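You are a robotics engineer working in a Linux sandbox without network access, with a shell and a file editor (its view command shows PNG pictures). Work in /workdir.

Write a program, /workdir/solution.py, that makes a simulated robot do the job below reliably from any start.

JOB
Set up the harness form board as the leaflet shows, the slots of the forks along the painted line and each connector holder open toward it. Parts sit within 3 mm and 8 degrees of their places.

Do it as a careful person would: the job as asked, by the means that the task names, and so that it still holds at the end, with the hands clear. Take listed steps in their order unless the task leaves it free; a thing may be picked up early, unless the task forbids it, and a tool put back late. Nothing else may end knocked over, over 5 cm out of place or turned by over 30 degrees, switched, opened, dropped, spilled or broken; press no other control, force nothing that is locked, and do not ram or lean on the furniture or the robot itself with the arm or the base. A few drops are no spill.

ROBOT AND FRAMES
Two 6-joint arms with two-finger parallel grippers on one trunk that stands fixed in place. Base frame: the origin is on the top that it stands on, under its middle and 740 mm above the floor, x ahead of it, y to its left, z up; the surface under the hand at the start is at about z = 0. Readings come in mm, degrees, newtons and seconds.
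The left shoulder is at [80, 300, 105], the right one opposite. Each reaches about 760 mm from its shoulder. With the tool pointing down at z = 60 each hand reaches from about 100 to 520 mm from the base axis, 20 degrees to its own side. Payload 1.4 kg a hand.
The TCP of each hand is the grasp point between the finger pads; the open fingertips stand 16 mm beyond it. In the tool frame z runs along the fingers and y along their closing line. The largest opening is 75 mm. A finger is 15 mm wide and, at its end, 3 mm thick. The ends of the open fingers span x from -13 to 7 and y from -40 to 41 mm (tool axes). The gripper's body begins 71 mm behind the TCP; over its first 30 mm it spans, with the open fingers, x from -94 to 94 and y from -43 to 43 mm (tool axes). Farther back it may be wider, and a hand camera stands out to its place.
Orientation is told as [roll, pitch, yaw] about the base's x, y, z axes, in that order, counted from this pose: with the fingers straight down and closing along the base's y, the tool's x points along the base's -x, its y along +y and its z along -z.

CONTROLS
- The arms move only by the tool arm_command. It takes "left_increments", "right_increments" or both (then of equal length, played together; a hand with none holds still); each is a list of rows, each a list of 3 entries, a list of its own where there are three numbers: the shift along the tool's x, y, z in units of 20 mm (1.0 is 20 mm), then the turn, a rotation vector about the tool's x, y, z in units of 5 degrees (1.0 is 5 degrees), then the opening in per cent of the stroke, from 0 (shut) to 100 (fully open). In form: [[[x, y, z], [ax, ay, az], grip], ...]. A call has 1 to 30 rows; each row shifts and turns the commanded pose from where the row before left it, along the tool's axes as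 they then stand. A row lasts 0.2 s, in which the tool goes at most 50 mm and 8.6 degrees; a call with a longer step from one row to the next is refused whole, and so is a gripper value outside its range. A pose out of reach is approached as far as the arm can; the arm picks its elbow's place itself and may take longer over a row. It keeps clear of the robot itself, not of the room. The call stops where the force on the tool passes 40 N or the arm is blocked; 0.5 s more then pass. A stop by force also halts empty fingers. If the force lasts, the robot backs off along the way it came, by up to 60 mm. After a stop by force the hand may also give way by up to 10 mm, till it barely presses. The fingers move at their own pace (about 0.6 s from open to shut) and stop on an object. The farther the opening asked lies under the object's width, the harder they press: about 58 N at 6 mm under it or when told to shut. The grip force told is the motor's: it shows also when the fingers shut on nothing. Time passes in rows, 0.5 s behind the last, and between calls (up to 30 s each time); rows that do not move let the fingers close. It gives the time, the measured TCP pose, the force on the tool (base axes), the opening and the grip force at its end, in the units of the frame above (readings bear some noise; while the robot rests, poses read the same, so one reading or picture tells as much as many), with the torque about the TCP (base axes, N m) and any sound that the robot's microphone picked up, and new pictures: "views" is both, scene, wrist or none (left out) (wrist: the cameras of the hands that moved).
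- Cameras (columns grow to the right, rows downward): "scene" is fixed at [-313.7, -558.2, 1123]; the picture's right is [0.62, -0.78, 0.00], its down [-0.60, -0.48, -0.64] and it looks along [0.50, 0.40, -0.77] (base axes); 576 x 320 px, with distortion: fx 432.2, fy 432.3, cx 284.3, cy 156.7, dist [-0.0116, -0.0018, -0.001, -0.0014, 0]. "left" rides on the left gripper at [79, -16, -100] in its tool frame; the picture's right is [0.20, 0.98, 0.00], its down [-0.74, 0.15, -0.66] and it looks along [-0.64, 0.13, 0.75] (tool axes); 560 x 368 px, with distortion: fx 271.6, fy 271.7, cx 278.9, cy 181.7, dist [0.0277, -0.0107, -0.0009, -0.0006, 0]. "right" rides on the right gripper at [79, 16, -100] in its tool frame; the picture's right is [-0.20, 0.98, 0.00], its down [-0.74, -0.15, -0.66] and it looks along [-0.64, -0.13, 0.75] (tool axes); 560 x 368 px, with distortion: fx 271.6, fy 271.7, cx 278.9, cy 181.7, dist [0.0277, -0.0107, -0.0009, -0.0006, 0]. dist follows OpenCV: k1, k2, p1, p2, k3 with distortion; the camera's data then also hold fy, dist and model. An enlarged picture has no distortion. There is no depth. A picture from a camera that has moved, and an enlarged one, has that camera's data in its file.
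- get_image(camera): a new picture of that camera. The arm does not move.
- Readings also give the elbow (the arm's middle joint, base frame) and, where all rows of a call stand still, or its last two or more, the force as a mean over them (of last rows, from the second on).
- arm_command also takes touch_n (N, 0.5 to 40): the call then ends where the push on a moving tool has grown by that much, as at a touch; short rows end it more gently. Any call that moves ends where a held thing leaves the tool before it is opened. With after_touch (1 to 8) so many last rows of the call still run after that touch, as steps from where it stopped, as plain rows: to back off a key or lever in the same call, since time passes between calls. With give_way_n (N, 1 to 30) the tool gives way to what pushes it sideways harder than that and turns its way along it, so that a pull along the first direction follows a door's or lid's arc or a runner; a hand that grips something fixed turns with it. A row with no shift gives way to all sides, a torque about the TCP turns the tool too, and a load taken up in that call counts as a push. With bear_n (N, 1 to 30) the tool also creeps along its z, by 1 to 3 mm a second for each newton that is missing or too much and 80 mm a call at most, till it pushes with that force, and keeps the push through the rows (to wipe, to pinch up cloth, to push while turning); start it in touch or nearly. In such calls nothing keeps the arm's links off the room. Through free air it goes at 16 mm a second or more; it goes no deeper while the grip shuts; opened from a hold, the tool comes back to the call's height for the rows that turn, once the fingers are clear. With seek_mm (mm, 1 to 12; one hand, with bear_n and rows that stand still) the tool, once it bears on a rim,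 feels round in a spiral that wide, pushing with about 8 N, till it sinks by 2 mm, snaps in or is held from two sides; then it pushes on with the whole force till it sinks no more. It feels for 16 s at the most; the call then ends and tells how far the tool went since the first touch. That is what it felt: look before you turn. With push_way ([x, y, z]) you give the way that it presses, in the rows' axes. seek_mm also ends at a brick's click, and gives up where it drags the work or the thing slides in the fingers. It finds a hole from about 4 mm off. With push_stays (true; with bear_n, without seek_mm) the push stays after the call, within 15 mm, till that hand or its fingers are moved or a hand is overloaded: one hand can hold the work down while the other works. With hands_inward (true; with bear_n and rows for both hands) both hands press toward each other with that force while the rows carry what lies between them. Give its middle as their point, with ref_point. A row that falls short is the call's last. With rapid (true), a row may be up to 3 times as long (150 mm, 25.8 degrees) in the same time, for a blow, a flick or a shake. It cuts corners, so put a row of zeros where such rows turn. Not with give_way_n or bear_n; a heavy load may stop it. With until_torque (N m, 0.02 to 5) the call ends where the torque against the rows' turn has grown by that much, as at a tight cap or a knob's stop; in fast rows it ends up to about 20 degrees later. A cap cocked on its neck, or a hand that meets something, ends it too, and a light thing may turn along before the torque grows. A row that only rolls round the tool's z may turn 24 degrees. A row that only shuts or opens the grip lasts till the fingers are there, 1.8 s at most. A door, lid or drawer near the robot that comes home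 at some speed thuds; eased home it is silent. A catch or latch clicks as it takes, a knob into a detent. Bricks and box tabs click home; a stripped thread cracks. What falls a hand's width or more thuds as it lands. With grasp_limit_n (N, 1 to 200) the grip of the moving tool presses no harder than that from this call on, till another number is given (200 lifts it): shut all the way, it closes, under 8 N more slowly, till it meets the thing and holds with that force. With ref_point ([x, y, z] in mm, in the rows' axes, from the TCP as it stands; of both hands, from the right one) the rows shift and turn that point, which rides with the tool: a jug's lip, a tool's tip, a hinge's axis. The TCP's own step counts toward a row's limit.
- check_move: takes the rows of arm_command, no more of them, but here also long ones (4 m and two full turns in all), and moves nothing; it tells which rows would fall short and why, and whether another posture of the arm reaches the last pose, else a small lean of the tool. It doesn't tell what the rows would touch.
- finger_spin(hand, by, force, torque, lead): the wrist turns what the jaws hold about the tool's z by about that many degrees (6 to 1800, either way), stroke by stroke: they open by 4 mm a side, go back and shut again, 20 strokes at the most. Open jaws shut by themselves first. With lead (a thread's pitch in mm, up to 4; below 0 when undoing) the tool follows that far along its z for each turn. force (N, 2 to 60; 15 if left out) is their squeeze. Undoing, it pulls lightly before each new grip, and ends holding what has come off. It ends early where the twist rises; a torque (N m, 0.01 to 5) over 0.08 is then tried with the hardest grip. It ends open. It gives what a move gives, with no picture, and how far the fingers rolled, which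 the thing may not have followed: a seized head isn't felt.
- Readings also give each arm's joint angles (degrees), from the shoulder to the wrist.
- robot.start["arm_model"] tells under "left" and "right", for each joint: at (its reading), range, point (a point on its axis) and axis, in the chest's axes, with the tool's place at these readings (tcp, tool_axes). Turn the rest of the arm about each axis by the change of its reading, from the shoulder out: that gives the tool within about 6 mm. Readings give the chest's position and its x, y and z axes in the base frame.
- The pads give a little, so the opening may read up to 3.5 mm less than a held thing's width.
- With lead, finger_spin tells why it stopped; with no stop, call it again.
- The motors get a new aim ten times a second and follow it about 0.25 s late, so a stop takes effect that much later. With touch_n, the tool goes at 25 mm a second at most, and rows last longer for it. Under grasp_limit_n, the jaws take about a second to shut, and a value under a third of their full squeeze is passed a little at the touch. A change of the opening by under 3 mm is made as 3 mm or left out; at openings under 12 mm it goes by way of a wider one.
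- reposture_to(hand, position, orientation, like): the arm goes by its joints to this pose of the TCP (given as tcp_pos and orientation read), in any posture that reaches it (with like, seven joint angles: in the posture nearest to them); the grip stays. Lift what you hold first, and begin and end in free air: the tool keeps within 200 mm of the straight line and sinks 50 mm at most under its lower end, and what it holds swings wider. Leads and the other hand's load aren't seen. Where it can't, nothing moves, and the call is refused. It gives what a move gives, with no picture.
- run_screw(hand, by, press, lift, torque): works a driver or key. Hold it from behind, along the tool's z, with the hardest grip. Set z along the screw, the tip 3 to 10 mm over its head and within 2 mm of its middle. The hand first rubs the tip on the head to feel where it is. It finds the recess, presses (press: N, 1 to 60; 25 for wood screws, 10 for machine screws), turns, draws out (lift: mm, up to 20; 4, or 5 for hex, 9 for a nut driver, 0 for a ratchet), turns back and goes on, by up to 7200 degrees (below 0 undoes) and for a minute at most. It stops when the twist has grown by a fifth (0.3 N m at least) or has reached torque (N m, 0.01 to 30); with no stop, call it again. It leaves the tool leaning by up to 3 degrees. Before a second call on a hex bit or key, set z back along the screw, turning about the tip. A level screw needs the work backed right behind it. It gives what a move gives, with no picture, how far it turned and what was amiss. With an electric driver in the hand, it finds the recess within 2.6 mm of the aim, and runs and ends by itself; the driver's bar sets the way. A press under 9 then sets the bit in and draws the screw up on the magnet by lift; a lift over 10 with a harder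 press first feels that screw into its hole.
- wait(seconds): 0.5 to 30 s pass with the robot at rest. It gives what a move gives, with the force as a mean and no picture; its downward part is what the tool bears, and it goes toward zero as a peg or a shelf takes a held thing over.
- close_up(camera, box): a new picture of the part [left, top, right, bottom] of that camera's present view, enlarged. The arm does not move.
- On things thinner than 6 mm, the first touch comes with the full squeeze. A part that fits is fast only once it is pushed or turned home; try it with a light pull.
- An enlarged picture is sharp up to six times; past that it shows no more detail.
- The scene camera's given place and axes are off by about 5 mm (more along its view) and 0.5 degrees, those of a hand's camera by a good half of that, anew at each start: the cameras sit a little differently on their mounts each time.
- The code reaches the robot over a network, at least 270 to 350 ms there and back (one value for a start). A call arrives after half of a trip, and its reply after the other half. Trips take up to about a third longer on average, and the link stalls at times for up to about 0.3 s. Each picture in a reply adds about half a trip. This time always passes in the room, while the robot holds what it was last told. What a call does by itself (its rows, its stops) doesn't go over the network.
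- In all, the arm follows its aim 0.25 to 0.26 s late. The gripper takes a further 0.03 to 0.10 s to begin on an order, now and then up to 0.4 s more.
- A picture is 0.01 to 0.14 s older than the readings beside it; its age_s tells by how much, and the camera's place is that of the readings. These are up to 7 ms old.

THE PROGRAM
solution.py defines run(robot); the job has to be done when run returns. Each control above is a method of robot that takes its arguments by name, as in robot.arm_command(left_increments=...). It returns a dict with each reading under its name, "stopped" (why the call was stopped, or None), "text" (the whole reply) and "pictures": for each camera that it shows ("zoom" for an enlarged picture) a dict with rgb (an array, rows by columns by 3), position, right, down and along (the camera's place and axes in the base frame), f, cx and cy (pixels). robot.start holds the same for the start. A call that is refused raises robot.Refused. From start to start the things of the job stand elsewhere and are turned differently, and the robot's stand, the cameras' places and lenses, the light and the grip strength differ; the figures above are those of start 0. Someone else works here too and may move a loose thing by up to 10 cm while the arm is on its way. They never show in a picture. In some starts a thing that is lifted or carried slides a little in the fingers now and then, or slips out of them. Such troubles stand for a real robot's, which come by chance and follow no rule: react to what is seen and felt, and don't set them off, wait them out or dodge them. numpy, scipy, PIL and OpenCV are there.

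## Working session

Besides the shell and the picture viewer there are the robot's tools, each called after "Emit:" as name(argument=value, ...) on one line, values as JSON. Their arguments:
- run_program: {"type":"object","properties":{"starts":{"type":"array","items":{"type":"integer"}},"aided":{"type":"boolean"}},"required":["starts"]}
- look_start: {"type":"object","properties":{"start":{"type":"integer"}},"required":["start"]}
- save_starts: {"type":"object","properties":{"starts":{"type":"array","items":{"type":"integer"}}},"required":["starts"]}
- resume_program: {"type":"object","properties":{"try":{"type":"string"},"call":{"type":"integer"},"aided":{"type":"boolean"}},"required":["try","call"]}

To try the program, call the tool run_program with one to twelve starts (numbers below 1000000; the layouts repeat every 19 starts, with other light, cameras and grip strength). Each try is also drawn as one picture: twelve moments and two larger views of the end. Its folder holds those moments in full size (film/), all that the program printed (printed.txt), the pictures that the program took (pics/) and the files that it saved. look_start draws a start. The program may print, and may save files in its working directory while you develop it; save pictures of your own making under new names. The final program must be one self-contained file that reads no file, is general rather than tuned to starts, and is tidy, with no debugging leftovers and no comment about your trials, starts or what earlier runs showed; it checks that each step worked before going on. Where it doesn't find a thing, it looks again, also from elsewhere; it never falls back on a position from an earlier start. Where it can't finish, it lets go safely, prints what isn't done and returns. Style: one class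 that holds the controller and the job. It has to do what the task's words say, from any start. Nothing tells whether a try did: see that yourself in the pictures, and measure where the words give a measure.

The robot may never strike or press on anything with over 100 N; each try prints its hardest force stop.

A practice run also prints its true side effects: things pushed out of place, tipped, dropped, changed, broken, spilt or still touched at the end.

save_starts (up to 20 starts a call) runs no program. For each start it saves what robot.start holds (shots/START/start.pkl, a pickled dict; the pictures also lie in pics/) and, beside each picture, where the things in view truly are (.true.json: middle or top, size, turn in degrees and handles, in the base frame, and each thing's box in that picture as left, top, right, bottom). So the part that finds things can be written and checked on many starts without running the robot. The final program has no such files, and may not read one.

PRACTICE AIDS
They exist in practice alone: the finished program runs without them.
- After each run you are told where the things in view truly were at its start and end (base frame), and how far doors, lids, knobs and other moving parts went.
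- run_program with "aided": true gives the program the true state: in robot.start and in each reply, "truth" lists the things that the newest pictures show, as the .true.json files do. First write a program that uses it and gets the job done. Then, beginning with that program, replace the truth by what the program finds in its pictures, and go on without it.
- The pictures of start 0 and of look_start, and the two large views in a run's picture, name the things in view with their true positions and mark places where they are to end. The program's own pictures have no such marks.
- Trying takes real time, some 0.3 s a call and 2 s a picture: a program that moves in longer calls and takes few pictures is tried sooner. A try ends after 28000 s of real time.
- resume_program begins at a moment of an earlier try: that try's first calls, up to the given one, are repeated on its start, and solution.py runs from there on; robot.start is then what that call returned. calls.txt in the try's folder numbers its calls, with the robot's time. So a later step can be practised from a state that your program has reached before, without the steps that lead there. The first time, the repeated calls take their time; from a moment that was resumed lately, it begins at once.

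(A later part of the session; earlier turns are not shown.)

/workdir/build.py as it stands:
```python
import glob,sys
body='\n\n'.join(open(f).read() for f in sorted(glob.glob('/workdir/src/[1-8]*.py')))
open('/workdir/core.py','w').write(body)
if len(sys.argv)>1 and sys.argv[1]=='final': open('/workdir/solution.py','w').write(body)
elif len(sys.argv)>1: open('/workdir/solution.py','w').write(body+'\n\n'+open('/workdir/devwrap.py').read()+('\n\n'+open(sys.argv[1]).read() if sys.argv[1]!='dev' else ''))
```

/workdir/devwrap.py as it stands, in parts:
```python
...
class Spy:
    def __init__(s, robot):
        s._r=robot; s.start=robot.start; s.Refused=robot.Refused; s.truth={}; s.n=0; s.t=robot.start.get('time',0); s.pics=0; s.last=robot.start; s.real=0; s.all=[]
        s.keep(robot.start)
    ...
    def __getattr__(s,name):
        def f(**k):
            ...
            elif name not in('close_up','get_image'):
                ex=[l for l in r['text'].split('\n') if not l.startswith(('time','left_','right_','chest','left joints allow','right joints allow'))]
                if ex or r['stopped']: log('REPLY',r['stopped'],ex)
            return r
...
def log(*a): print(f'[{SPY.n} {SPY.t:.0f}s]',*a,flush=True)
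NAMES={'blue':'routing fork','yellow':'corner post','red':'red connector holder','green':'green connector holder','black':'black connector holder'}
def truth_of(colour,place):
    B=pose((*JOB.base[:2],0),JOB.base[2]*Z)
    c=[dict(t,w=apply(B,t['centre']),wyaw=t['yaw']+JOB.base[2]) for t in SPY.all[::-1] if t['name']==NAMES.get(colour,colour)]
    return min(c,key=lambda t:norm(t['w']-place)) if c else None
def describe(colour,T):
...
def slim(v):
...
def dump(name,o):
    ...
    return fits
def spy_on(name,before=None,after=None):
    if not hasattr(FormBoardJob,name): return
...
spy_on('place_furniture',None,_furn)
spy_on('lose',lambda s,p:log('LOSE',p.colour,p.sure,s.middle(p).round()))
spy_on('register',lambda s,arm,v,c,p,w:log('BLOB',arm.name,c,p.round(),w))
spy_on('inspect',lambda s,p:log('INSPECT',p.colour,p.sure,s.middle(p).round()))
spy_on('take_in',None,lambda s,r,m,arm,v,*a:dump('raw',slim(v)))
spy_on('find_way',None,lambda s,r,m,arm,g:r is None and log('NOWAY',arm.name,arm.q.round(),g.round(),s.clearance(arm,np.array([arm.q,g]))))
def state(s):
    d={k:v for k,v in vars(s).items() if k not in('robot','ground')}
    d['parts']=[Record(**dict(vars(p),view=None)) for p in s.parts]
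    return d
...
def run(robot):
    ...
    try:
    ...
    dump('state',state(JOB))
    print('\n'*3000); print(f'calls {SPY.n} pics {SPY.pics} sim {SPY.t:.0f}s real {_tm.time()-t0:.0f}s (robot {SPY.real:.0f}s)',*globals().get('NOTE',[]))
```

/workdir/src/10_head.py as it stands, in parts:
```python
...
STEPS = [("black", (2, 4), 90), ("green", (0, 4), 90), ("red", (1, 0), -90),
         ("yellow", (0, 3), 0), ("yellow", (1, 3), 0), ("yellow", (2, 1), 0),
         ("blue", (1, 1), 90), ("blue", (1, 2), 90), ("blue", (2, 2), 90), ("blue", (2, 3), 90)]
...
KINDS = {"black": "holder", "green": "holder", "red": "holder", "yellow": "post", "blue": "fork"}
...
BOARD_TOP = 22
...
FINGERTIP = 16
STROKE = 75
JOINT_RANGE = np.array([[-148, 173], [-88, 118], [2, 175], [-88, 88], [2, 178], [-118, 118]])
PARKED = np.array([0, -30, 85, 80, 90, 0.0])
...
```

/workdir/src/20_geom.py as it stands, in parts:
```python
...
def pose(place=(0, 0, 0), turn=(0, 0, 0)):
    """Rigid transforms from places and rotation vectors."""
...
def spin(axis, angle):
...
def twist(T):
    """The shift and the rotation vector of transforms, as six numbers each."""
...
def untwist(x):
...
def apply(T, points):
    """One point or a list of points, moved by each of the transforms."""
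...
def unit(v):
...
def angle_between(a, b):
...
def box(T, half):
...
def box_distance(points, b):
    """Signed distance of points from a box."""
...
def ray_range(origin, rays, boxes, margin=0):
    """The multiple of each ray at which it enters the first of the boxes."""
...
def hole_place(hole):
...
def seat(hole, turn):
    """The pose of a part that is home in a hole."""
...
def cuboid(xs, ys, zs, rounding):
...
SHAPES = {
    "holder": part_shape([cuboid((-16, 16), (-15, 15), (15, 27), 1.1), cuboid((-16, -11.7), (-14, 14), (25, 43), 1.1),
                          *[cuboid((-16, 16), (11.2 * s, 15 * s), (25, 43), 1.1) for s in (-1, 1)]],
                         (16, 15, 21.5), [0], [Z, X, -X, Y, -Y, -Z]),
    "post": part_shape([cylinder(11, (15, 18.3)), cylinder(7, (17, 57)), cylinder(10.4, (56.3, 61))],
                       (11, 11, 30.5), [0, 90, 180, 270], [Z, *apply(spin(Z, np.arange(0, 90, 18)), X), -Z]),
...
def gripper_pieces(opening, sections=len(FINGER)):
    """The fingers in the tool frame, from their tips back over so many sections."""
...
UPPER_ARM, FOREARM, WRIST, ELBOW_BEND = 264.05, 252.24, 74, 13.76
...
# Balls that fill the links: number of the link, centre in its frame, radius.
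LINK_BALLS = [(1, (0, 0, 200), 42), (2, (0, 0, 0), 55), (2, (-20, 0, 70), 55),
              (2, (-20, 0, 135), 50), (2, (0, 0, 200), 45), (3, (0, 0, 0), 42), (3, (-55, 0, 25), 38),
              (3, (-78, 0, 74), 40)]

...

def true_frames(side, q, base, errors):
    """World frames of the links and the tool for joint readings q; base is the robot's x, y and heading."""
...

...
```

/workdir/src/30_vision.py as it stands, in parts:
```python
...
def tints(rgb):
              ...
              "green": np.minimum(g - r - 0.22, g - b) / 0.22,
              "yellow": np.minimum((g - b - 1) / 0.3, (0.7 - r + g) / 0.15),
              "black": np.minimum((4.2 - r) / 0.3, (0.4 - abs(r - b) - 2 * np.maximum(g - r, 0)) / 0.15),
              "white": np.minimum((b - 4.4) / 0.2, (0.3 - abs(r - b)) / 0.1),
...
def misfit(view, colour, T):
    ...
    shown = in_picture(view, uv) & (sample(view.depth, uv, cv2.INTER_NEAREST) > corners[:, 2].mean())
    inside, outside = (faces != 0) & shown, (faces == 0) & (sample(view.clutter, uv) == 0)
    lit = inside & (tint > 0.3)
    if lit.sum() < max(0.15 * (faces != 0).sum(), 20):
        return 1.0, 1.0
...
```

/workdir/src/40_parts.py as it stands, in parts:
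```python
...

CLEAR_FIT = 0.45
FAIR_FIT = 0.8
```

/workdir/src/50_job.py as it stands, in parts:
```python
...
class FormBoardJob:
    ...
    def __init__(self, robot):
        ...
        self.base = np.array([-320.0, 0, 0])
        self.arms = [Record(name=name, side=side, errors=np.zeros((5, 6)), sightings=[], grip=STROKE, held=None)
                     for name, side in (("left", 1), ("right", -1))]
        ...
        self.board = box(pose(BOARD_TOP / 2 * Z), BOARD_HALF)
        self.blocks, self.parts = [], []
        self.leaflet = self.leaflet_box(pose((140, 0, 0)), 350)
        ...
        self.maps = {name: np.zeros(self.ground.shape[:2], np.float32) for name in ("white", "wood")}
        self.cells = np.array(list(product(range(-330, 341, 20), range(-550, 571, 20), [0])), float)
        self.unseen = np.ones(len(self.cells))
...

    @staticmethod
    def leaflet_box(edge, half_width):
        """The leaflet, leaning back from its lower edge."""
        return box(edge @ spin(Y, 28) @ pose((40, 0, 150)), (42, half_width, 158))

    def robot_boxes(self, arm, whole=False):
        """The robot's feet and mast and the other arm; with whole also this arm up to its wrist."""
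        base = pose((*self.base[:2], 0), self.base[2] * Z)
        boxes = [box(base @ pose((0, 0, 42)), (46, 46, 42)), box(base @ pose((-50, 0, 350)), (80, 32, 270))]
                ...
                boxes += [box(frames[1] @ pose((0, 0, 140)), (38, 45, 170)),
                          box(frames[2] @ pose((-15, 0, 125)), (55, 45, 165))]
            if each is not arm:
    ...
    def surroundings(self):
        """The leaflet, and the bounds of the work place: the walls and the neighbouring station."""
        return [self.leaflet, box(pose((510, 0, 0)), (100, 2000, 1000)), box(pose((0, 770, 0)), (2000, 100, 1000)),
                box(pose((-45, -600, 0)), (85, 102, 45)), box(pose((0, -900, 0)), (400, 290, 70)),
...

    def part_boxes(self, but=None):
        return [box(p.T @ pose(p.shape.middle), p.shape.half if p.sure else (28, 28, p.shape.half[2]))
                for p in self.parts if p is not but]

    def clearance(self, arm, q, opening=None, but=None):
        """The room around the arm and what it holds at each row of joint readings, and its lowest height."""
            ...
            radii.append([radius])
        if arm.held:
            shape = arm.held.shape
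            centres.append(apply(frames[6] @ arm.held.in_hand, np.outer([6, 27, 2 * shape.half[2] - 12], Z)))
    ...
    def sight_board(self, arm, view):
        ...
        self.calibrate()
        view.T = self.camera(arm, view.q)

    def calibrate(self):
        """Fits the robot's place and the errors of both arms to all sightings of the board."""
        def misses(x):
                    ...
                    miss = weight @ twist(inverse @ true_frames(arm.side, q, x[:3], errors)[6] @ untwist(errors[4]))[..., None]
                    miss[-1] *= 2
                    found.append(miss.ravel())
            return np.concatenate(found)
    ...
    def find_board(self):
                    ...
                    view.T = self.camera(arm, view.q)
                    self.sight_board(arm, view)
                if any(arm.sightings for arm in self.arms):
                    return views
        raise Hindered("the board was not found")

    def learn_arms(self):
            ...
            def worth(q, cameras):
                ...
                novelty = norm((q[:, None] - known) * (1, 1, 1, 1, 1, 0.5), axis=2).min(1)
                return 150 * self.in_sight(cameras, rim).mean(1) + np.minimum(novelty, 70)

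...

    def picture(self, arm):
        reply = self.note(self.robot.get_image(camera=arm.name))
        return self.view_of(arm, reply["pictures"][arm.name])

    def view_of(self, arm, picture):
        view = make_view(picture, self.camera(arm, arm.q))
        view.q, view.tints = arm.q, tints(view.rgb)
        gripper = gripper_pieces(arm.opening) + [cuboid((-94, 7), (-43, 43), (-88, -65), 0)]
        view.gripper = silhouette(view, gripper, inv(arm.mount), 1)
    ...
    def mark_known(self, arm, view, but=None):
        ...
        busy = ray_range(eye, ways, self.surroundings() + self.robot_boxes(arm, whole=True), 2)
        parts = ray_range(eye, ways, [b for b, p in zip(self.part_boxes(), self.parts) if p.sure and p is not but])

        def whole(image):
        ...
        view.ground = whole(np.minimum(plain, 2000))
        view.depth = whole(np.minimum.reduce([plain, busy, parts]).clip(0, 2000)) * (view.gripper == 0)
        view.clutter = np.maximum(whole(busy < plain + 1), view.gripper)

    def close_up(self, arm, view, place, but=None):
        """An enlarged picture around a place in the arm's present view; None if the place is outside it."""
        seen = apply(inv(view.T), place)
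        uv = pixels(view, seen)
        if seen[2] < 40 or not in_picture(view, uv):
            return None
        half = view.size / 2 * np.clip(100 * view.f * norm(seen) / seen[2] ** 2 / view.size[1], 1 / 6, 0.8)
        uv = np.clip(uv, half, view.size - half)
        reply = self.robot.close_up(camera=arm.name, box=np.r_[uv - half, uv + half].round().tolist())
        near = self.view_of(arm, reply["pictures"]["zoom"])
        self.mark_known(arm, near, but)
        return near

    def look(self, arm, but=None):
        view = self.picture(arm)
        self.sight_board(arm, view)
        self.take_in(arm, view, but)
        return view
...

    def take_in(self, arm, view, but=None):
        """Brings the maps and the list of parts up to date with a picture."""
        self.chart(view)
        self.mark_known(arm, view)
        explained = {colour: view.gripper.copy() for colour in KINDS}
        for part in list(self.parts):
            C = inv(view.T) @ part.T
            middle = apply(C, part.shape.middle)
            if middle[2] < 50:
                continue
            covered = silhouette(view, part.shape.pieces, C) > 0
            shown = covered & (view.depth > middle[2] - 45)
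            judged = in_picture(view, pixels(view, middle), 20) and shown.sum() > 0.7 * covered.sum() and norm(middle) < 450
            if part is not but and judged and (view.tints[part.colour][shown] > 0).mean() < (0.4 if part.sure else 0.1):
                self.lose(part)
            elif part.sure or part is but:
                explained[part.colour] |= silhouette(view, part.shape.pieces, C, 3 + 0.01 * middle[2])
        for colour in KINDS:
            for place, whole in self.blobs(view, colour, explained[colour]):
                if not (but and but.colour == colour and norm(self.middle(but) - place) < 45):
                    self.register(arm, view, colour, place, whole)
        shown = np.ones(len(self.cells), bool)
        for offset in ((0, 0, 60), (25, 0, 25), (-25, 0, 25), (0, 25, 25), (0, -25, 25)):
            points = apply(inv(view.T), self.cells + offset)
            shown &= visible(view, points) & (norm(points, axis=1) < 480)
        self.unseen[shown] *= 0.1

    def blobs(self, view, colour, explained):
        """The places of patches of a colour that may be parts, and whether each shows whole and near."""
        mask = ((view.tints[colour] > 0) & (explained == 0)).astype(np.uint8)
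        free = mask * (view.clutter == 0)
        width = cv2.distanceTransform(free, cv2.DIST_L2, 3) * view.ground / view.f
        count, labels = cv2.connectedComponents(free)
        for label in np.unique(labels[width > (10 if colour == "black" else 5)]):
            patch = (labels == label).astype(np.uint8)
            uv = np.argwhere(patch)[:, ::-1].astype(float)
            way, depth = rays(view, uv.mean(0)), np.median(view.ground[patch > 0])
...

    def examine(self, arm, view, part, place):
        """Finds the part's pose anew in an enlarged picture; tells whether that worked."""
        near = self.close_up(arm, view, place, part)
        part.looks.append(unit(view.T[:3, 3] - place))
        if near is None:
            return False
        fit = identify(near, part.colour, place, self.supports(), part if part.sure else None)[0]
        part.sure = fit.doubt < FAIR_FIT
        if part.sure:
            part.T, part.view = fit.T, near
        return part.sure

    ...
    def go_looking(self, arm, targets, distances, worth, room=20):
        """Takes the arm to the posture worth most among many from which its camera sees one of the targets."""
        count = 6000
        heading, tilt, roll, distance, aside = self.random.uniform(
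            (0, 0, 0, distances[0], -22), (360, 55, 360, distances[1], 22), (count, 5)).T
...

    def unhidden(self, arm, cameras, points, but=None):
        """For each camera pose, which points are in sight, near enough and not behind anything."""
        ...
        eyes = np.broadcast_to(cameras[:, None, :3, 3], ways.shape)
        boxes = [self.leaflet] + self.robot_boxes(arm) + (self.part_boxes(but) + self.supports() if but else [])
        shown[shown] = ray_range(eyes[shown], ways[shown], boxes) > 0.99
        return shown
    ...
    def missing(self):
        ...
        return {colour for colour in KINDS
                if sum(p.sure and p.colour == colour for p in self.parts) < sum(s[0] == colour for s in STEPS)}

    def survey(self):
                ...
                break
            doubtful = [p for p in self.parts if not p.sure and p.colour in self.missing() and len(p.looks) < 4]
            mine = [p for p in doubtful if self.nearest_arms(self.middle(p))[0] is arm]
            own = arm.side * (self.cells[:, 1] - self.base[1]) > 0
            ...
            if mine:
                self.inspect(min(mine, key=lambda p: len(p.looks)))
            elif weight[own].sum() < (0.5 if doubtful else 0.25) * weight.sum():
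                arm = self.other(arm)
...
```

View /workdir/tmp/m.png

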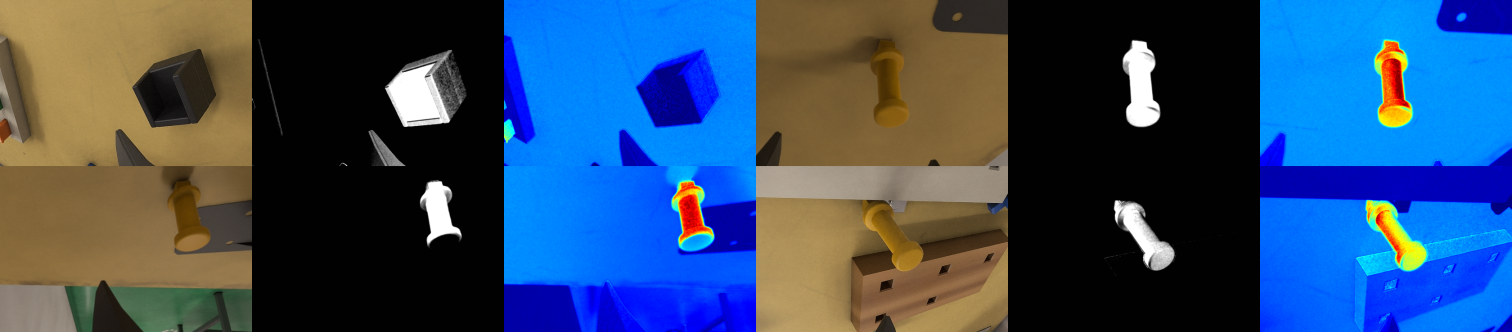

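```bash
cd /workdir && cat > ed.py <<'E'
import re
def sub(f,a,b):
    f='/workdir/'+f; s=open(f).read(); assert s.count(a)==1,(s.count(a),a); open(f,'w').write(s.replace(a,b))
def func(f,name,new):
    """replace a def (method or function) by new text"""
    f='/workdir/'+f; L=open(f).read().split('\n')
    i=[k for k,l in enumerate(L) if re.match(rf'(    )?def {name}\(',l)]; assert len(i)==1,(name,i); i=i[0]
    ind=len(L[i])-len(L[i].lstrip()); j=i+1
    while j<len(L) and (not L[j].strip() or len(L[j])-len(L[j].lstrip())>ind): j+=1
    while not L[j-1].strip(): j-=1
    if L[i-1].strip().startswith('@'): i-=1
    L[i:j+(0 if new else 1+(ind==0))]=new.strip('\n').split('\n') if new else []; open(f,'w').write('\n'.join(L))
H,G,V,P,J,K='src/10_head.py','src/20_geom.py','src/30_vision.py','src/40_parts.py','src/50_job.py','src/60_work.py'
E
cat > e1.py <<'E'
from ed import *
sub(G,'''LINK_BALLS = [(1, (0, 0, 200), 42), (2, (0, 0, 0), 55), (2, (-20, 0, 70), 55),
              (2, (-20, 0, 135), 50), (2, (0, 0, 200), 45), (3, (0, 0, 0), 42), (3, (-55, 0, 25), 38),
              (3, (-78, 0, 74), 40)]''','''LINK_BALLS = [(1, (0, 0, 200), 42), (2, (0, 0, 0), 60), (2, (-55, 0, 10), 60), (2, (-42, 0, 75), 50),
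              (2, (-28, 0, 135), 48), (2, (-13, 0, 195), 45), (3, (0, 0, 0), 42), (3, (-55, 0, 25), 38),
              (3, (-78, 0, 74), 40)]''')
sub(J,'box(pose((0, 770, 0))','box(pose((0, 685, 0))')
sub(J,'box(frames[2] @ pose((-15, 0, 125)), (55, 45, 165))','box(frames[2] @ pose((-30, 0, 125)), (70, 48, 170))')
sub(V,'np.minimum((g - b - 1) / 0.3, (0.7 - r + g) / 0.15)','np.minimum((g - b - 0.88) / 0.22, (0.7 - r + g) / 0.15)')
sub(V,'np.minimum((4.2 - r) / 0.3, (0.4 - abs(r - b) - 2 * np.maximum(g - r, 0)) / 0.15)','np.minimum((4.2 - r) / 0.3, (0.35 - abs(r - b - 0.15) - 2 * np.maximum(g - r, 0)) / 0.15)')
sub(V,'''    inside, outside = (faces != 0) & shown, (faces == 0) & (sample(view.clutter, uv) == 0)
''','''    cover = cv2.blur((faces != 0).reshape(64, 64).astype(float), (3, 3)).ravel()
    inside, outside = (cover > 0.99) & shown, (cover < 0.01) & (sample(view.clutter, uv) == 0)
''')
sub(V,'max(0.15 * (faces != 0).sum(), 20)','max(0.15 * (cover > 0.99).sum(), 20)')
func(J,'picture','''
    def picture(self, arm):
        reply = self.note(self.robot.get_image(camera=arm.name))
        view = self.view_of(arm, reply["pictures"][arm.name], self.camera(arm, arm.q))
        view.rgb *= 130 / np.median(view.rgb[..., 0][view.gripper == 0])
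        view.tints = tints(view.rgb)
        return view
''')
func(J,'view_of','''
    @staticmethod
    def view_of(arm, picture, T):
        view = make_view(picture, T)
        gripper = gripper_pieces(arm.opening) + [cuboid((-94, 7), (-43, 43), (-88, -65), 0)]
        view.q, view.gripper = arm.q, silhouette(view, gripper, inv(arm.mount), 1)
        return view
''')
func(J,'close_up','''
    def close_up(self, arm, view, place, but=None):
        """An enlarged picture around a place in the arm's present view; None if the place is outside it."""
        seen = apply(inv(view.T), place)
        uv = pixels(view, seen)
        if seen[2] < 40 or not in_picture(view, uv):
            return None
        half = view.size / 2 * np.clip(90 * view.f * norm(seen) / seen[2] ** 2 / view.size[1], 1 / 6, 0.8)
        uv = np.clip(uv, half, view.size - half)
        left, top, right, bottom = np.r_[uv - half, uv + half].round().astype(int).tolist()
        reply = self.robot.close_up(camera=arm.name, box=[left, top, right, bottom])
        near = self.view_of(arm, reply["pictures"]["zoom"], view.T)
        near.rgb *= view.rgb[top:bottom, left:right].mean() / near.rgb.mean()
        near.tints = tints(near.rgb)
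        self.mark_known(arm, near, but)
        return near
''')
sub(J,'''        parts = ray_range(eye, ways, [b for b, p in zip(self.part_boxes(), self.parts) if p.sure and p is not but])
''','')
sub(J,'''        view.depth = whole(np.minimum.reduce([plain, busy, parts]).clip(0, 2000)) * (view.gripper == 0)
        view.clutter = np.maximum(whole(busy < plain + 1), view.gripper)
''','''        view.depth = whole(np.minimum(plain, busy).clip(0, 2000)) * (view.gripper == 0)
        view.clutter = np.maximum(whole(busy < plain + 1), view.gripper)
        for part in self.parts:
            depth = apply(inv(view.T), self.middle(part))[2]
            if part is not but and depth > 50:
                covered = silhouette(view, part.shape.pieces, inv(view.T) @ part.T, 2) > 0
                view.depth[covered] = np.minimum(view.depth[covered], depth)
                if but is not None and but.colour == part.colour:
                    view.clutter[covered] = 1
''')
func(J,'part_boxes','''
    def part_boxes(self, but=None):
        return ([box(p.T @ pose(p.shape.middle), p.shape.half) for p in self.parts if p is not but]
                + [box(pose(s.place), (20, 20, 40)) for s in self.suspects])
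''')
sub(J,'self.blocks, self.parts = [], []','self.blocks, self.parts, self.suspects = [], [], []')
sub(J,'range(-550, 571, 20)','range(-550, 551, 20)')
func(J,'take_in','''
    def take_in(self, arm, view, but=None):
        """Brings the maps and the lists of parts and suspects up to date with a picture, all but one part."""
        self.chart(view)
        self.mark_known(arm, view)
        explained = {colour: view.gripper.copy() for colour in KINDS}
        for part in list(self.parts):
            C = inv(view.T) @ part.T
            middle = apply(C, part.shape.middle)
            if middle[2] < 50:
                continue
            covered = silhouette(view, part.shape.pieces, C) > 0
            shown = covered & (view.depth > middle[2] - 20)
            around = silhouette(view, part.shape.pieces, C, 3 + 0.015 * middle[2])
            if part is not but and in_picture(view, pixels(view, middle), 20) and shown.sum() > 0.7 * covered.sum():
                if (view.tints[part.colour][around > view.gripper] > 0).sum() > 0.45 * shown.sum():
                    part.seen = view
                elif norm(middle) < 450:
                    self.lose(part)
                    continue
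            explained[part.colour] |= around
        found = [(colour, *blob) for colour in KINDS for blob in self.blobs(view, colour, explained[colour])]
        earlier = self.suspects
        self.suspects = [s for s in earlier if not self.shows(view, s.place[None] * (1, 1, 0))[0]]
        for colour, place, whole in found:
            if but is None or but.colour != colour or norm(self.middle(but) - place) > 45:
                self.register(arm, view, colour, place, whole, earlier)
        self.unseen[self.shows(view, self.cells)] *= 0.1

    @staticmethod
    def shows(view, places):
        """Whether a part at each of these places on the table would show whole and near."""
        offsets = np.array([(0, 0, 60), (25, 0, 25), (-25, 0, 25), (0, 25, 25), (0, -25, 25)])
        points = apply(inv(view.T), places + offsets[:, None])
        return (visible(view, points * 0.9) & (norm(points, axis=2) < 480)).all(0)
''')
func(J,'register','''
    def register(self, arm, view, colour, place, whole, earlier):
        """Enters a patch of colour as a part if its pose can be made out, else as a suspect."""
        def same(suspect):
            return suspect.colour == colour and norm(suspect.place - place) < 70

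        looks = max([s.looks for s in earlier if same(s)] + [[]], key=len)
        self.suspects = [s for s in self.suspects if not same(s)]
        part = Record(colour=colour, shape=SHAPES[KINDS[colour]], T=None, looks=looks, seen=view, view=None, done=False)
        if not (whole and self.examine(arm, view, part, place)):
            self.suspects.append(Record(colour=colour, place=place, looks=looks))
            return
        twins = [p for p in self.parts if p.colour == colour]
        if twins:
            stale = min(twins, key=lambda p: norm(self.middle(p) - place) + 200 * (p.seen is view or p.done))
            if len(twins) >= sum(step[0] == colour for step in STEPS) or norm(self.middle(stale) - self.middle(part)) < 20:
                self.lose(stale)
        self.parts.append(part)
''')
func(J,'examine','''
    def examine(self, arm, view, part, place):
        """Finds the part's pose anew in an enlarged picture; tells whether that worked."""
        near = self.close_up(arm, view, place, part)
        if near is None:
            return False
        fit = identify(near, part.colour, place, self.supports(), None if part.T is None else part)[0]
        if fit.doubt < FAIR_FIT:
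            part.T, part.view = fit.T, near
        return fit.doubt < FAIR_FIT
''')
func(J,'in_sight','''
    @staticmethod
    def in_sight(cameras, points):
        """For each camera pose, which points lie in the part of its picture that the shut fingers leave free."""
        x, y, z = np.moveaxis(apply(inv(cameras), points), -1, 0)
        return (abs(x) < 0.95 * z - 40) & (y > 35 - 0.65 * z) & (y < np.minimum(1.7 * abs(x) - 0.2 * z, 0.38 * z) - 30)
''')
func(J,'inspect','''
    def look_at(self, place, looks, part=None):
        """Brings a camera to see a place from a new side, which joins the looks; gives the arm, or None."""
        points = place + 15 * np.array([X, -X, Y, -Y, Z])
        for arm in self.nearest_arms(place):
            def worth(q, cameras):
                ways = cameras[:, :3, 3] - place
                novelty = np.min([angle_between(unit(ways), way) for way in looks + [Z]], 0)
                plain = ray_range(place, -unit(ways), [self.leaflet] + self.robot_boxes(arm), 20) > 80
                return self.unhidden(arm, cameras, points).all(1) * (100 + np.minimum(novelty, 40) + 40 * plain
                                                                     - 0.15 * norm(ways, axis=1))

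            if self.go_looking(arm, place[None], (170, 400), worth):
                looks.append(unit(self.camera(arm, arm.q)[:3, 3] - place))
                return arm
        looks.append(Z)
        return None
''')
sub(J,'def unhidden(self, arm, cameras, points, but=None):','def unhidden(self, arm, cameras, points):')
sub(J,'''        boxes = [self.leaflet] + self.robot_boxes(arm) + (self.part_boxes(but) + self.supports() if but else [])
        shown[shown] = ray_range(eyes[shown], ways[shown], boxes) > 0.99''','''        shown[shown] = ray_range(eyes[shown], ways[shown], [self.leaflet] + self.robot_boxes(arm)) > 0.99''')
sub(J,'sum(p.sure and p.colour == colour','sum(p.colour == colour')
sub(J,'''            doubtful = [p for p in self.parts if not p.sure and p.colour in self.missing() and len(p.looks) < 4]
            mine = [p for p in doubtful if self.nearest_arms(self.middle(p))[0] is arm]''','''            doubtful = [s for s in self.suspects if s.colour in self.missing() and len(s.looks) < 4]
            mine = [s for s in doubtful if self.nearest_arms(s.place)[0] is arm]''')
sub(J,'''                self.inspect(min(mine, key=lambda p: len(p.looks)))
''','''                suspect = min(mine, key=lambda s: len(s.looks))
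                looker = self.look_at(suspect.place, suspect.looks)
                if looker:
                    self.look(looker)
''')
sub(J,'''        count = 6000
''','''        count, arm.grip = 6000, NARROW
''')
sub(J,'sightings=[], grip=STROKE','sightings=[], grip=NARROW')
sub(H,'STROKE = 75\n','STROKE, NARROW = 75, 13\n')
sub(J,'''        view.T = self.camera(arm, view.q)

    def calibrate''','''        view.T = self.camera(arm, view.q)
        view.T = inv(align(view, np.eye(4), match, (5, 3, 3), frame, [1.5, 1.5, 1.5, 0.4, 0.4, 0.4]).T) @ view.T

    def calibrate''')
sub(J,'''                    miss[-1] *= 2
''','')
sub(J,'''        self.sight_board(arm, view)
        self.take_in(arm, view, but)''','''        self.sight_board(arm, view)
        arm.drift = self.camera(arm, view.q) @ inv(view.T)
        if arm.held:
            arm.held.T = view.T @ inv(arm.mount) @ arm.held.in_hand
        self.take_in(arm, view, but)''')
sub(J,'''        if arm.held:
            shape = arm.held.shape''','''        if arm.held and but is None:
            shape, but = arm.held.shape, arm.held''')
sub('devwrap.py',"p.colour,p.sure,s.middle(p).round()))\nspy_on('register',lambda s,arm,v,c,p,w:","p.colour,s.middle(p).round()))\nspy_on('register',lambda s,arm,v,c,p,w,e:")
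sub('devwrap.py',"spy_on('inspect',lambda s,p:log('INSPECT',p.colour,p.sure,s.middle(p).round()))","spy_on('look_at',lambda s,p,l,*a:log('INSPECT',p.round(),len(l)))")
sub('devwrap.py',"'chest','left joints allow'","'chest','head pan','stops so far','hardest press','left joints allow'")
sub('devwrap.py',"if ex or r['stopped']: log('REPLY',r['stopped'],ex)","if ex or r['stopped']: log('REPLY',ex)\n                s.hard=[l for l in r['text'].split('\\n') if l.startswith(('hardest','stops so'))]")
sub('devwrap.py',"s.real=0;","s.real=0; s.hard=[];")
sub('devwrap.py',"*globals().get('NOTE',[]))","*SPY.hard,*globals().get('NOTE',[]))")
sub('devwrap.py',"dict(vars(p),view=None)","dict(vars(p),view=None,seen=None)")
sub('devwrap.py',"""    B=pose((*JOB.base[:2],0),JOB.base[2]*Z)
    c=[dict(t,w=apply(B,t['centre']),wyaw=t['yaw']+JOB.base[2])""","""    b=true_base(); B=pose((*b[:2],0),b[2]*Z)
    c=[dict(t,w=apply(B,t['centre']),wyaw=t['yaw']+b[2])""")
sub('devwrap.py',"def truth_of(","""def true_base():
    best=None
    for t in SPY.all:
        if t['name']=='peg block':
            s=np.sign(apply(pose((*JOB.base[:2],0),JOB.base[2]*Z),t['centre'])[1])
            b=twist(pose((20,295*s,11))@inv(pose(t['centre'],(t['yaw']+90)*Z)))[[0,1,5]]; e=norm((b-JOB.base)*(1,1,3))
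            if best is None or e<best[0]: best=e,b
    bl=[t for t in SPY.all if t['name']=='peg block'][:2]
    if len(bl)==2 and bl[0]['yaw']==bl[1]['yaw'] and abs(norm(np.subtract(bl[0]['centre'],bl[1]['centre']))-590)<2:
        d=np.subtract(bl[0]['centre'],bl[1]['centre']); d*=np.sign(d[1])
        return twist(pose((20,0,11))@inv(pose(np.mean([t['centre'] for t in bl],0),np.degrees(np.arctan2(-d[0],d[1]))*Z)))[[0,1,5]]
    return best[1] if best and best[0]<25 else JOB.base
def truth_of(""")
E
python e1.py && cat > src/45_grips.py <<'E'
# ------------------------------------------------------------------------------------------------------- grips

# For each kind of part: turns of the closing line about the part's axis, heights on that axis at which the pads
# may pinch, the range of the tool's lean from that axis, the width between the pads, and a cost for a poorer hold.
GRIPS = {
    "holder": [((0, 180), (33,), (-180, 170), 30, 0), ((90, 270), (23, 27), (-180, 170), 32, 12)],
    "fork": [((0, 180), (28, 42), (-180, 170), 26, 0), ((90, 270), (26,), (-180, 170), 16, 4)],
    "post": [(range(0, 360, 30), (58,), (-50, 50), 20.8, 0), (range(0, 360, 30), (33,), (40, 50), 14, 0),
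             ((0, 180), (39,), (60, 70), 14, 0), ((0, 180), (45,), (80, 110), 14, 0),
             ((0, 180), (29,), (-110, -90), 14, 0), (range(0, 360, 30), (41,), (-140, -130), 14, 0)],
}


def grips(part):
    """The ways to hold a part: the tool's poses in the part's frame, the widths between the pads, and costs."""
    up = part.T[2, :3]
    level = np.degrees(np.arctan2(up[1], up[0])) if KINDS[part.colour] == "post" and abs(up[2]) < 0.95 else 0
    turn, height, lean, depth, width, cost = np.transpose([
        (turn + level, height, lean, depth, width, cost)
        for turns, heights, leans, width, cost in GRIPS[KINDS[part.colour]]
        for turn, height, lean, depth in product(turns, heights, range(leans[0], leans[1] + 1, 5), (1.5, 5, 11))])
    tools = (pose(np.outer(height, Z), np.outer(turn, Z)) @ spin(Y, lean + 180) @ pose(np.outer(depth - FINGERTIP, Z)))
    return tools, width, cost + 0.8 * (11 - depth)
E
cat > src/60_work.py <<'E'
    # ----------------------------------------------------------------------------------------------- planning

    def room_for(self, part, places):
        """How far the places are from other parts and from what stands around."""
        boxes = self.part_boxes(part) + self.surroundings() + self.robot_boxes(self.arms[0])
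        return np.min([box_distance(places, b) for b in boxes], 0)

    def spare_seats(self, part):
        """The part's poses in the holes that are free, where it can wait to be gripped anew."""
        holes = list(product(range(3), range(5)))
        room = self.room_for(part, np.array([hole_place(hole) + 10 * Z for hole in holes]))
        return [seat(hole, turn) for hole, free in zip(holes, room) if free > 30 for turn in (0, 90, 180, 270)]

    def beds(self, part):
        """Poses in which the part can be laid on a free patch of the board or the table."""
        level = levelled(part.shape, part.T)[0]
        lying = [level] if abs(level[2, 2]) < 0.5 else [spin(X, 90), spin(Y, 90)]
        on_board = [(x, y, BOARD_TOP) for x in (-55, 0, 55) for y in (-120, -40, 40, 120)]
        places = np.array(on_board + list(product(range(-220, 221, 40), range(-440, 441, 40), [0])), float)
        room = self.room_for(part, places + 10 * Z)
        for b in self.supports()[1:]:
            room = np.where(places[:, 2] > 0, room, np.minimum(room, 10 + box_distance(places, b)))
        reach = np.min([abs(norm((places - self.foot(arm)[:3, 3])[:, :2], axis=1) - 330) for arm in self.arms], 0)
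        chosen = []
        for i in np.argsort(0.3 * reach - np.minimum(room, 90) - places[:, 2]):
            if room[i] > 48 and len(chosen) < 8 and all(norm(places[i] - place) > 75 for place in chosen):
                chosen.append(places[i])
        beds = []
        for T in lying:
            T = pose(-apply(T, part.shape.middle)) @ T
            T = pose(-gap_under(part.shape, T, [self.table]) * Z) @ T
            beds += [pose(place, turn * Z) @ T for place in chosen for turn in range(0, 360, 30)]
        return beds

    def plan(self, part, goal, avoid):
        """The next leg of the best way to get a part to its goal: which arm, which grip, and where to put it.

        The part may wait in a free hole or be laid down on the way. Tool poses near those in avoid are left out.
        """
        tools, widths, grip_costs = grips(part)
        holder = next((arm for arm in self.arms if arm.held is part), None)
        if holder:
            tools, widths = np.r_[tools, [inv(part.in_hand)]], np.r_[widths, part.width]
            grip_costs = np.r_[grip_costs, 10]
        finals = list(goal @ part.shape.turns)
        spots, costs, checked = [], np.zeros((0, 2, len(tools))), set()
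        best = None
        for level, more in enumerate(([part.T] + finals, self.spare_seats(part), self.beds(part))):
            if not more:
                continue
            spots += more
            costs = np.r_[costs, np.stack([self.reach_costs(arm, np.array(more)[:, None] @ tools, avoid)
                                           for arm in self.arms], 1)]
            if holder and not level:
                costs[0] = np.inf
                costs[0, int(holder is self.arms[1]), -1] = 0
                checked.add(0)
            while True:
                total, legs = cheapest_legs(costs + (grip_costs + LEG_COST) / 2, len(finals))
                unchecked = {spot for leg in legs for spot in (0, leg[2])} - checked
                if not unchecked:
                    break
                for spot, (number, arm) in product(unchecked, enumerate(self.arms)):
                    usable = np.flatnonzero(np.isfinite(costs[spot, number]))
                    if len(usable):
                        costs[spot, number, usable] += self.room_costs(arm, part, spots[spot] @ tools[usable], widths[usable])
                checked |= unchecked
            if legs:
                number, grip, spot = legs[0]
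                best = Record(arm=self.arms[number], grip=tools[grip], width=widths[grip], spot=spots[spot], cost=total,
                              legs=[(self.arms[n].name, tools[g], spots[s]) for n, g, s in legs])
                if total < (level + 2) * (LEG_COST + 12):
                    break
        return best

    def reach_costs(self, arm, tools, avoid):
        """Costs for having the tool at these poses and just above them, as far as the joints go."""
        costs = np.full(tools.shape[:-2], np.inf)
        usable = (tools[..., 2, 2] < -0.45) & (abs(tools[..., 2, 1]) < 0.8)
        for who, T in avoid:
            if who is arm:
                usable &= (norm(tools[..., :3, 3] - T[:3, 3], axis=-1) > 25) | (norm(tools[..., :3, :3] - T[:3, :3], axis=(-2, -1)) > 0.3)
        T = inv(self.foot(arm)) @ tools[usable]
        if len(T):
            low, high = [joint_angles(arm.side, pose(lift * Z) @ T) for lift in (0, LIFT)]
            margin = np.minimum(self.margin(low, low - arm.errors[0]), self.margin(high, high - arm.errors[0]))
            lean = angle_between(T[:, :3, 2], -Z)
            way = norm((low - arm.errors[0] - arm.q) * (1, 1, 1, 1, 1, 0.5), axis=1)
            cost = 15 / np.maximum(margin, 1) + (lean / 15) ** 2 + 15 * abs(T[:, 2, 1]) + 0.05 * np.minimum(way, 80)
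            costs[usable] = np.where(margin > 2, cost, np.inf)
        return costs

    def room_costs(self, arm, part, tools, widths):
        """Costs for having the tool at these poses, as far as the room around it goes."""
        q = self.joints(arm, tools)[0]
        tight, wide = [self.clearance(arm, q, widths + gap, part)[0] for gap in (GAPS[-1], GAPS[0])]
        return np.where(tight > 1, 10 / np.maximum(tight, 1) + 6 / np.maximum(wide, 1), np.inf)

    # ----------------------------------------------------------------------------------------------- handling

    def opening_at(self, arm, part, T, width):
        """The widest of the usual openings for which there is room with the tool at T."""
        openings = width + np.array(GAPS)
        room = self.clearance(arm, np.tile(self.joints(arm, T)[0], (len(GAPS), 1)), openings, part)[0]
        return openings[np.argmax(room >= min(room.max(), 3.5) - 0.3)]

    def place_of(self, arm):
        """The tool's pose, as corrected by the last picture."""
        return inv(arm.drift) @ self.tool(arm)

    def glide(self, arm, T, step=10, **options):
        """Moves the tool straight to T."""
        now = self.place_of(arm)
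        move = twist(inv(now) @ T)
        count = int(max(norm(move[:3]) / step, norm(move[3:]) / 3)) + 1
        path = self.joints(arm, arm.drift @ now @ untwist(np.outer(np.arange(1, count + 1) / count, move)))[0]
        return self.send(arm, self.rows(arm, path), **options)

    def settle(self, arm, T):
        """Moves the tool straight to T and makes up for what the soft joints leave over."""
        for _ in range(4):
            if not self.glide(arm, T):
                return False
            miss = twist(inv(T) @ self.place_of(arm))
            if norm(miss[:3]) < 0.8 and norm(miss[3:]) < 0.8:
                break
        return norm(miss[:3]) < 2.5

    def set_fingers(self, arm, opening):
        arm.grip = opening
        self.send(arm, self.rows(arm, [arm.q] * 2))

    def way_out(self, T):
        """The way from a grip that is nearest to straight up and runs along the pads."""
        return unit(Z - T[2, 1] * T[:3, 1])

    def hover(self, arm, T, height):
        """Takes the tool to a place above T from which it can go down to it."""
        out = self.way_out(T)
        above = self.raised(arm, T, height * out)
        return above is not None and self.travel(arm, above, self.joints(arm, np.array([pose(LIFT * out) @ T, T]))[0])

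    def over(self, arm, T):
        """Whether the tool is about above T."""
        now = self.place_of(arm)
        offset = now[:3, 3] - T[:3, 3]
        return norm(np.cross(offset, self.way_out(T))) < 20 and norm(twist(inv(T) @ now)[3:]) < 22

    def pick(self, part, goal, avoid):
        """Looks at the part from just above, grips it and lifts it; gives the arm that holds it, or None."""
        seen = None
        for _ in range(12):
            leg = self.plan(part, goal, avoid)
            if leg is None:
                raise Hindered("no way to grip it")
            arm, T = leg.arm, part.T @ leg.grip
            arm.grip = self.opening_at(arm, part, T, leg.width)
            if seen is arm and self.over(arm, T):
                break
            seen = None
            if not self.hover(arm, T, 55):
                avoid.append((arm, T))
            elif self.examine(arm, self.look(arm, part), part, self.middle(part)):
                self.place_furniture()
                seen = arm
            else:
                self.lose(part)
                return None
        else:
            return None
        out = self.way_out(T)
        if self.glide(arm, pose(LIFT * out) @ T) and self.settle(arm, pose(6 * out) @ T) and self.glide(arm, T, 3):
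            self.set_fingers(arm, 0)
            if abs(arm.opening + 1 - leg.width) < 4:
                arm.held, part.in_hand, part.width = part, inv(leg.grip), leg.width
            else:
                self.set_fingers(arm, self.opening_at(arm, part, T, leg.width))
        self.glide(arm, pose(LIFT * Z if arm.held else LIFT * out) @ T, 6)
        return arm if arm.held else None

    def look_in_hand(self, arm):
        """Measures how the held part sits in the fingers; tells whether it could be made out."""
        part = arm.held
        view = self.look(arm, part)
        near = self.close_up(arm, view, self.middle(part), part)
        tool = self.place_of(arm)
        fit = held_pose(near, part.colour, tool, part.in_hand)
        if fit.doubt < FAIR_FIT:
            part.in_hand, part.T = inv(tool) @ fit.T, fit.T
        return fit.doubt < FAIR_FIT

    def bring(self, arm, goal, avoid):
        """Carries the held part to just above the place where it is best put next; gives its pose there."""
        part, seen = arm.held, False
        for _ in range(12):
            leg = self.plan(part, goal, avoid)
            if leg is None:
                raise Hindered("no place to put it")
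            T = leg.spot @ inv(part.in_hand)
            if seen and self.over(arm, T):
                return leg.spot
            seen = self.hover(arm, T, LIFT + 8)
            if seen:
                self.look_in_hand(arm)
            else:
                avoid.append((arm, T))
        raise Hindered("no way to its place")
E
cat > e2.py <<'E'
from ed import *
sub(H,'STROKE, NARROW = 75, 13\n','STROKE, NARROW = 75, 13\nGAPS = (20, 14, 9)\nLIFT = 20\nLEG_COST = 25\n')
func(J,'joints','''
    def foot(self, arm):
        return foot_pose(arm.side, self.base, arm.errors)

    def joints(self, arm, T):
        """The joint readings at which the tool truly is at T, and how far they are from a limit."""
        true = joint_angles(arm.side, inv(self.foot(arm)) @ T)
        q = true - joint_errors(arm.side, true - arm.errors[0], arm.errors)
        return q, self.margin(true, q)

    @staticmethod
    def margin(true, q):
        """How far the joints are from their limits and the elbow from being straight."""
        return np.minimum(joint_margin(q), np.minimum(true[..., 2], q[..., 2]) - ELBOW_BEND - 10)
''')
func(G,'true_frames','''
def foot_pose(side, base, errors):
    """The world pose of an arm's foot; base is the robot's x, y and heading."""
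    return pose((*base[:2], 0), base[2] * Z) @ pose((60, 300 * side, 0)) @ untwist(errors[3])


def true_frames(side, q, base, errors):
    """World frames of the links and the tool for joint readings q."""
    foot = foot_pose(side, base, errors)
    return [foot @ frame for frame in link_frames(side, q + joint_errors(side, q, errors))]
''')
sub(P,'''CLEAR_FIT = 0.45''','''def held_pose(view, colour, tool, in_hand):
    """The likeliest pose of a part that was gripped at in_hand and may have slid or turned between the pads."""
    round_part = KINDS[colour] == "post"
    spread = [4, 0.7, 4, 3, 10, 15] if round_part else [4, 0.7, 4, 1.5, 10, 1.5]
    fits = []
    for slips in ([(0, 0, 0)], product((-6, 0, 6), (0, 7), (-20, 0, 20))):
        for (x, z, lean), turn in product(slips, (0, 22, 45, 67) if round_part else (0,)):
            fits.append(refined(view, colour, tool @ pose((x, 0, z), lean * Y) @ in_hand @ spin(Z, turn), spread, tool))
        best = min(fits, key=lambda fit: fit.doubt)
        if best.doubt < CLEAR_FIT:
            break
    return best


CLEAR_FIT = 0.45''')
open('/workdir/src/45_grips.py','a').write('''

def cheapest_legs(costs, finals):
    """The cheapest chain of up to four legs from spot 0 to one of the spots 1 to finals.

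    costs[spot, arm, grip] is the price of taking or leaving the part there. Gives the sum and (arm, grip, spot) legs.
    """
    flat = costs.reshape(len(costs), -1)
    left = np.full(len(flat), np.inf)
    left[1:finals + 1] = 0
    for _ in range(4):
        left = np.minimum(left, (flat + (flat + left[:, None]).min(0)).min(1))
    legs, spot = [], 0
    while 0 < left[spot] < np.inf:
        way = np.argmin(flat[spot] + (flat + left[:, None]).min(0))
        spot = np.argmin(flat[:, way] + left)
        legs.append((*np.unravel_index(way, costs.shape[1:]), spot))
    return left[0], legs
''')
sub(J,'''            part.T, part.view = fit.T, near''','''            level, angle = levelled(part.shape, fit.T)
            part.T, part.view = level if angle < 6 else fit.T, near''')
sub('devwrap.py','def spy_on(','''_held=held_pose
def held_pose(view,colour,tool,in_hand,*a):
    t0=_tm.time(); f=_held(view,colour,tool,in_hand,*a)
    log('HELD',colour,'change',twist(inv(tool@in_hand)@f.T).round(1),f'doubt {f.doubt:.2f}',np.array(getattr(f,'terms',0)),f'{_tm.time()-t0:.1f}s',describe(colour,f.T))
    dump('held',dict(view=slim(view),colour=colour,tool=tool,in_hand=in_hand,T=f.T,doubt=f.doubt,truth=truth_of(colour,f.T[:3,3])))
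    return f
def spy_on(''')
sub('devwrap.py','def state(','''def gname(G): return f"lean {np.degrees(np.arctan2(G[2,0],-G[2,2])):.0f} close {np.degrees(np.arctan2(-G[0,1],G[1,1])):.0f} tip {apply(G,16*Z).round()}"
spy_on('plan',lambda s,*a:_tm.time(),lambda s,r,m,p,*a:log('PLAN',p.colour,f'{_tm.time()-m:.1f}s',r and f'{r.cost:.0f}',r and [f"{n} {gname(G)} -> {S[:3,3].round()} {'up' if S[2,2]>.9 else 'bed'}" for n,G,S in getattr(r,'legs',[(r.arm.name,r.grip,r.spot)])]))
spy_on('glide',None,lambda s,r,m,arm,T,*a,**k:log('glide',r,'miss',(s.place_of(arm)[:3,3]-T[:3,3]).round(1),twist(s.place_of(arm)@inv(T))[3:].round(1),'F',arm.force,'op',arm.opening,k or ''))
spy_on('set_fingers',None,lambda s,r,m,arm,o,*a,**k:log('FINGERS',o,'->',arm.opening,SPY.last[arm.name+'_gripper_force'],'F',arm.force))
def state(''')
sub('devwrap.py',"    d['parts']=","    d['arms']=[Record(**dict(vars(a),held=None)) for a in s.arms]\n    d['parts']=")
sub('build.py',"body='\\n\\n'.join(open(f).read() for f in sorted(glob.glob('/workdir/src/[1-8]*.py')))","body='\\n\\n'.join(open(f).read() for f in sorted(glob.glob('/workdir/src/[1-8]*.py'))).replace('\\n\\n\\n    #','\\n\\n    #')")
E
python e2.py && cat > x2.py <<'E'
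def main(job):
    job.learn_arms(); job.survey(); dump('state',state(job))
    for p in job.parts: log('PART',describe(p.colour,p.T))
    for colour,hole,turn in [STEPS[i] for i in (0,3,6)]:
        goal=seat(hole,turn); part=min([p for p in job.parts if p.colour==colour and not p.done],key=lambda p:norm(job.middle(p)-goal[:3,3]))
        avoid=[]; arm=job.pick(part,goal,avoid)
        if not arm: continue
        spot=job.bring(arm,goal,avoid); T=spot@inv(part.in_hand)
        job.settle(arm,pose(18*Z)@T)
        for k in range(12):
            R=job.place_of(arm)[:3,:3]; job.send(arm,[[(R.T@(-2.5*Z)/20).tolist(),[0,0,0],0]])
            log('DOWN',18-2.5*(k+1),(job.place_of(arm)[:3,3]-T[:3,3]).round(1),twist(job.place_of(arm)@inv(T))[3:].round(1),arm.force)
            if arm.force[2]>28: break
        job.look_in_hand(arm)
        job.set_fingers(arm,part.width+14); arm.held=None; part.T=spot; part.done=True
        job.glide(arm,pose(LIFT*Z)@T); job.follow(arm,[job.raised(arm,T,55*Z)])
        job.examine(arm,job.look(arm,part),part,job.middle(part))
E
python build.py x2.py && python -c "import solution"
```

```text
(no output)
```

Emit:
run_program(starts=[0], aided=true)

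```text
start 0: the program ran to its end; ended at 278 s after 198 calls; force stops 0; side effects: none; picture: runs/014_start0/film.png
truly, at the start (base frame, mm): routing fork middle [324.0, 457.0, 31.0], turned -38.0 degrees; routing fork middle [575.0, 318.0, 31.0], turned 122.0 degrees; routing fork middle [362.0, -346.0, 31.0], turned 161.0 degrees; routing fork middle [182.0, -157.0, 31.0], turned 178.0 degrees; corner post middle [486.0, 377.0, 31.0], turned 143.0 degrees; corner post middle [294.0, 254.0, 31.0], turned -144.0 degrees; corner post middle [553.0, -262.0, 31.0], turned -25.0 degrees; red connector holder middle [454.0, 234.0, 22.0], turned -72.0 degrees; green connector holder middle [111.0, 30.0, 22.0], turned -19.0 degrees; black connector holder middle [451.0, -361.0, 22.0], turned -101.0 degrees; peg block middle [349.0, 338.0, 11.0], turned -91.0 degrees; peg block middle [335.0, -252.0, 11.0], turned -91.0 degrees; orange fuse middle [319.0, -482.0, 25.0], turned -91.0 degrees; green fuse middle [269.0, -480.0, 25.0], turned -91.0 degrees; red fuse middle [318.0, -522.0, 25.0], turned -91.0 degrees; yellow fuse middle [219.0, -479.0, 25.0], turned -91.0 degrees
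truly, at the end (base frame, mm): routing fork middle [324.0, 457.0, 31.0], turned -38.0 degrees; routing fork middle [575.0, 318.0, 31.0], turned 122.0 degrees; routing fork middle [362.0, -346.0, 31.0], turned 161.0 degrees; routing fork middle [324.0, 121.0, 36.0], turned -91.0 degrees; corner post middle [486.0, 377.0, 31.0], turned 143.0 degrees; corner post middle [294.0, 254.0, 31.0], turned -144.0 degrees; corner post middle [390.0, -36.0, 36.0], turned -3.0 degrees; red connector holder middle [454.0, 234.0, 22.0], turned -72.0 degrees; green connector holder middle [111.0, 30.0, 22.0], turned -19.0 degrees; black connector holder middle [248.0, -111.0, 27.0], turned 89.0 degrees; peg block middle [349.0, 338.0, 11.0], turned -91.0 degrees; form board leaflet middle [603.0, 46.0, 133.0], turned -91.0 degrees; peg block middle [335.0, -252.0, 11.0], turned -91.0 degrees



































































































































































































































































































































































































































































































































































































































































































































































































































































































































































































































































































































































































































































































































































































































































































































































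














































































































































































































































































































































































































































































































































































































































































































































































































































































































































































calls 198 pics 58 sim 276s real 195s (robot 166s)
```

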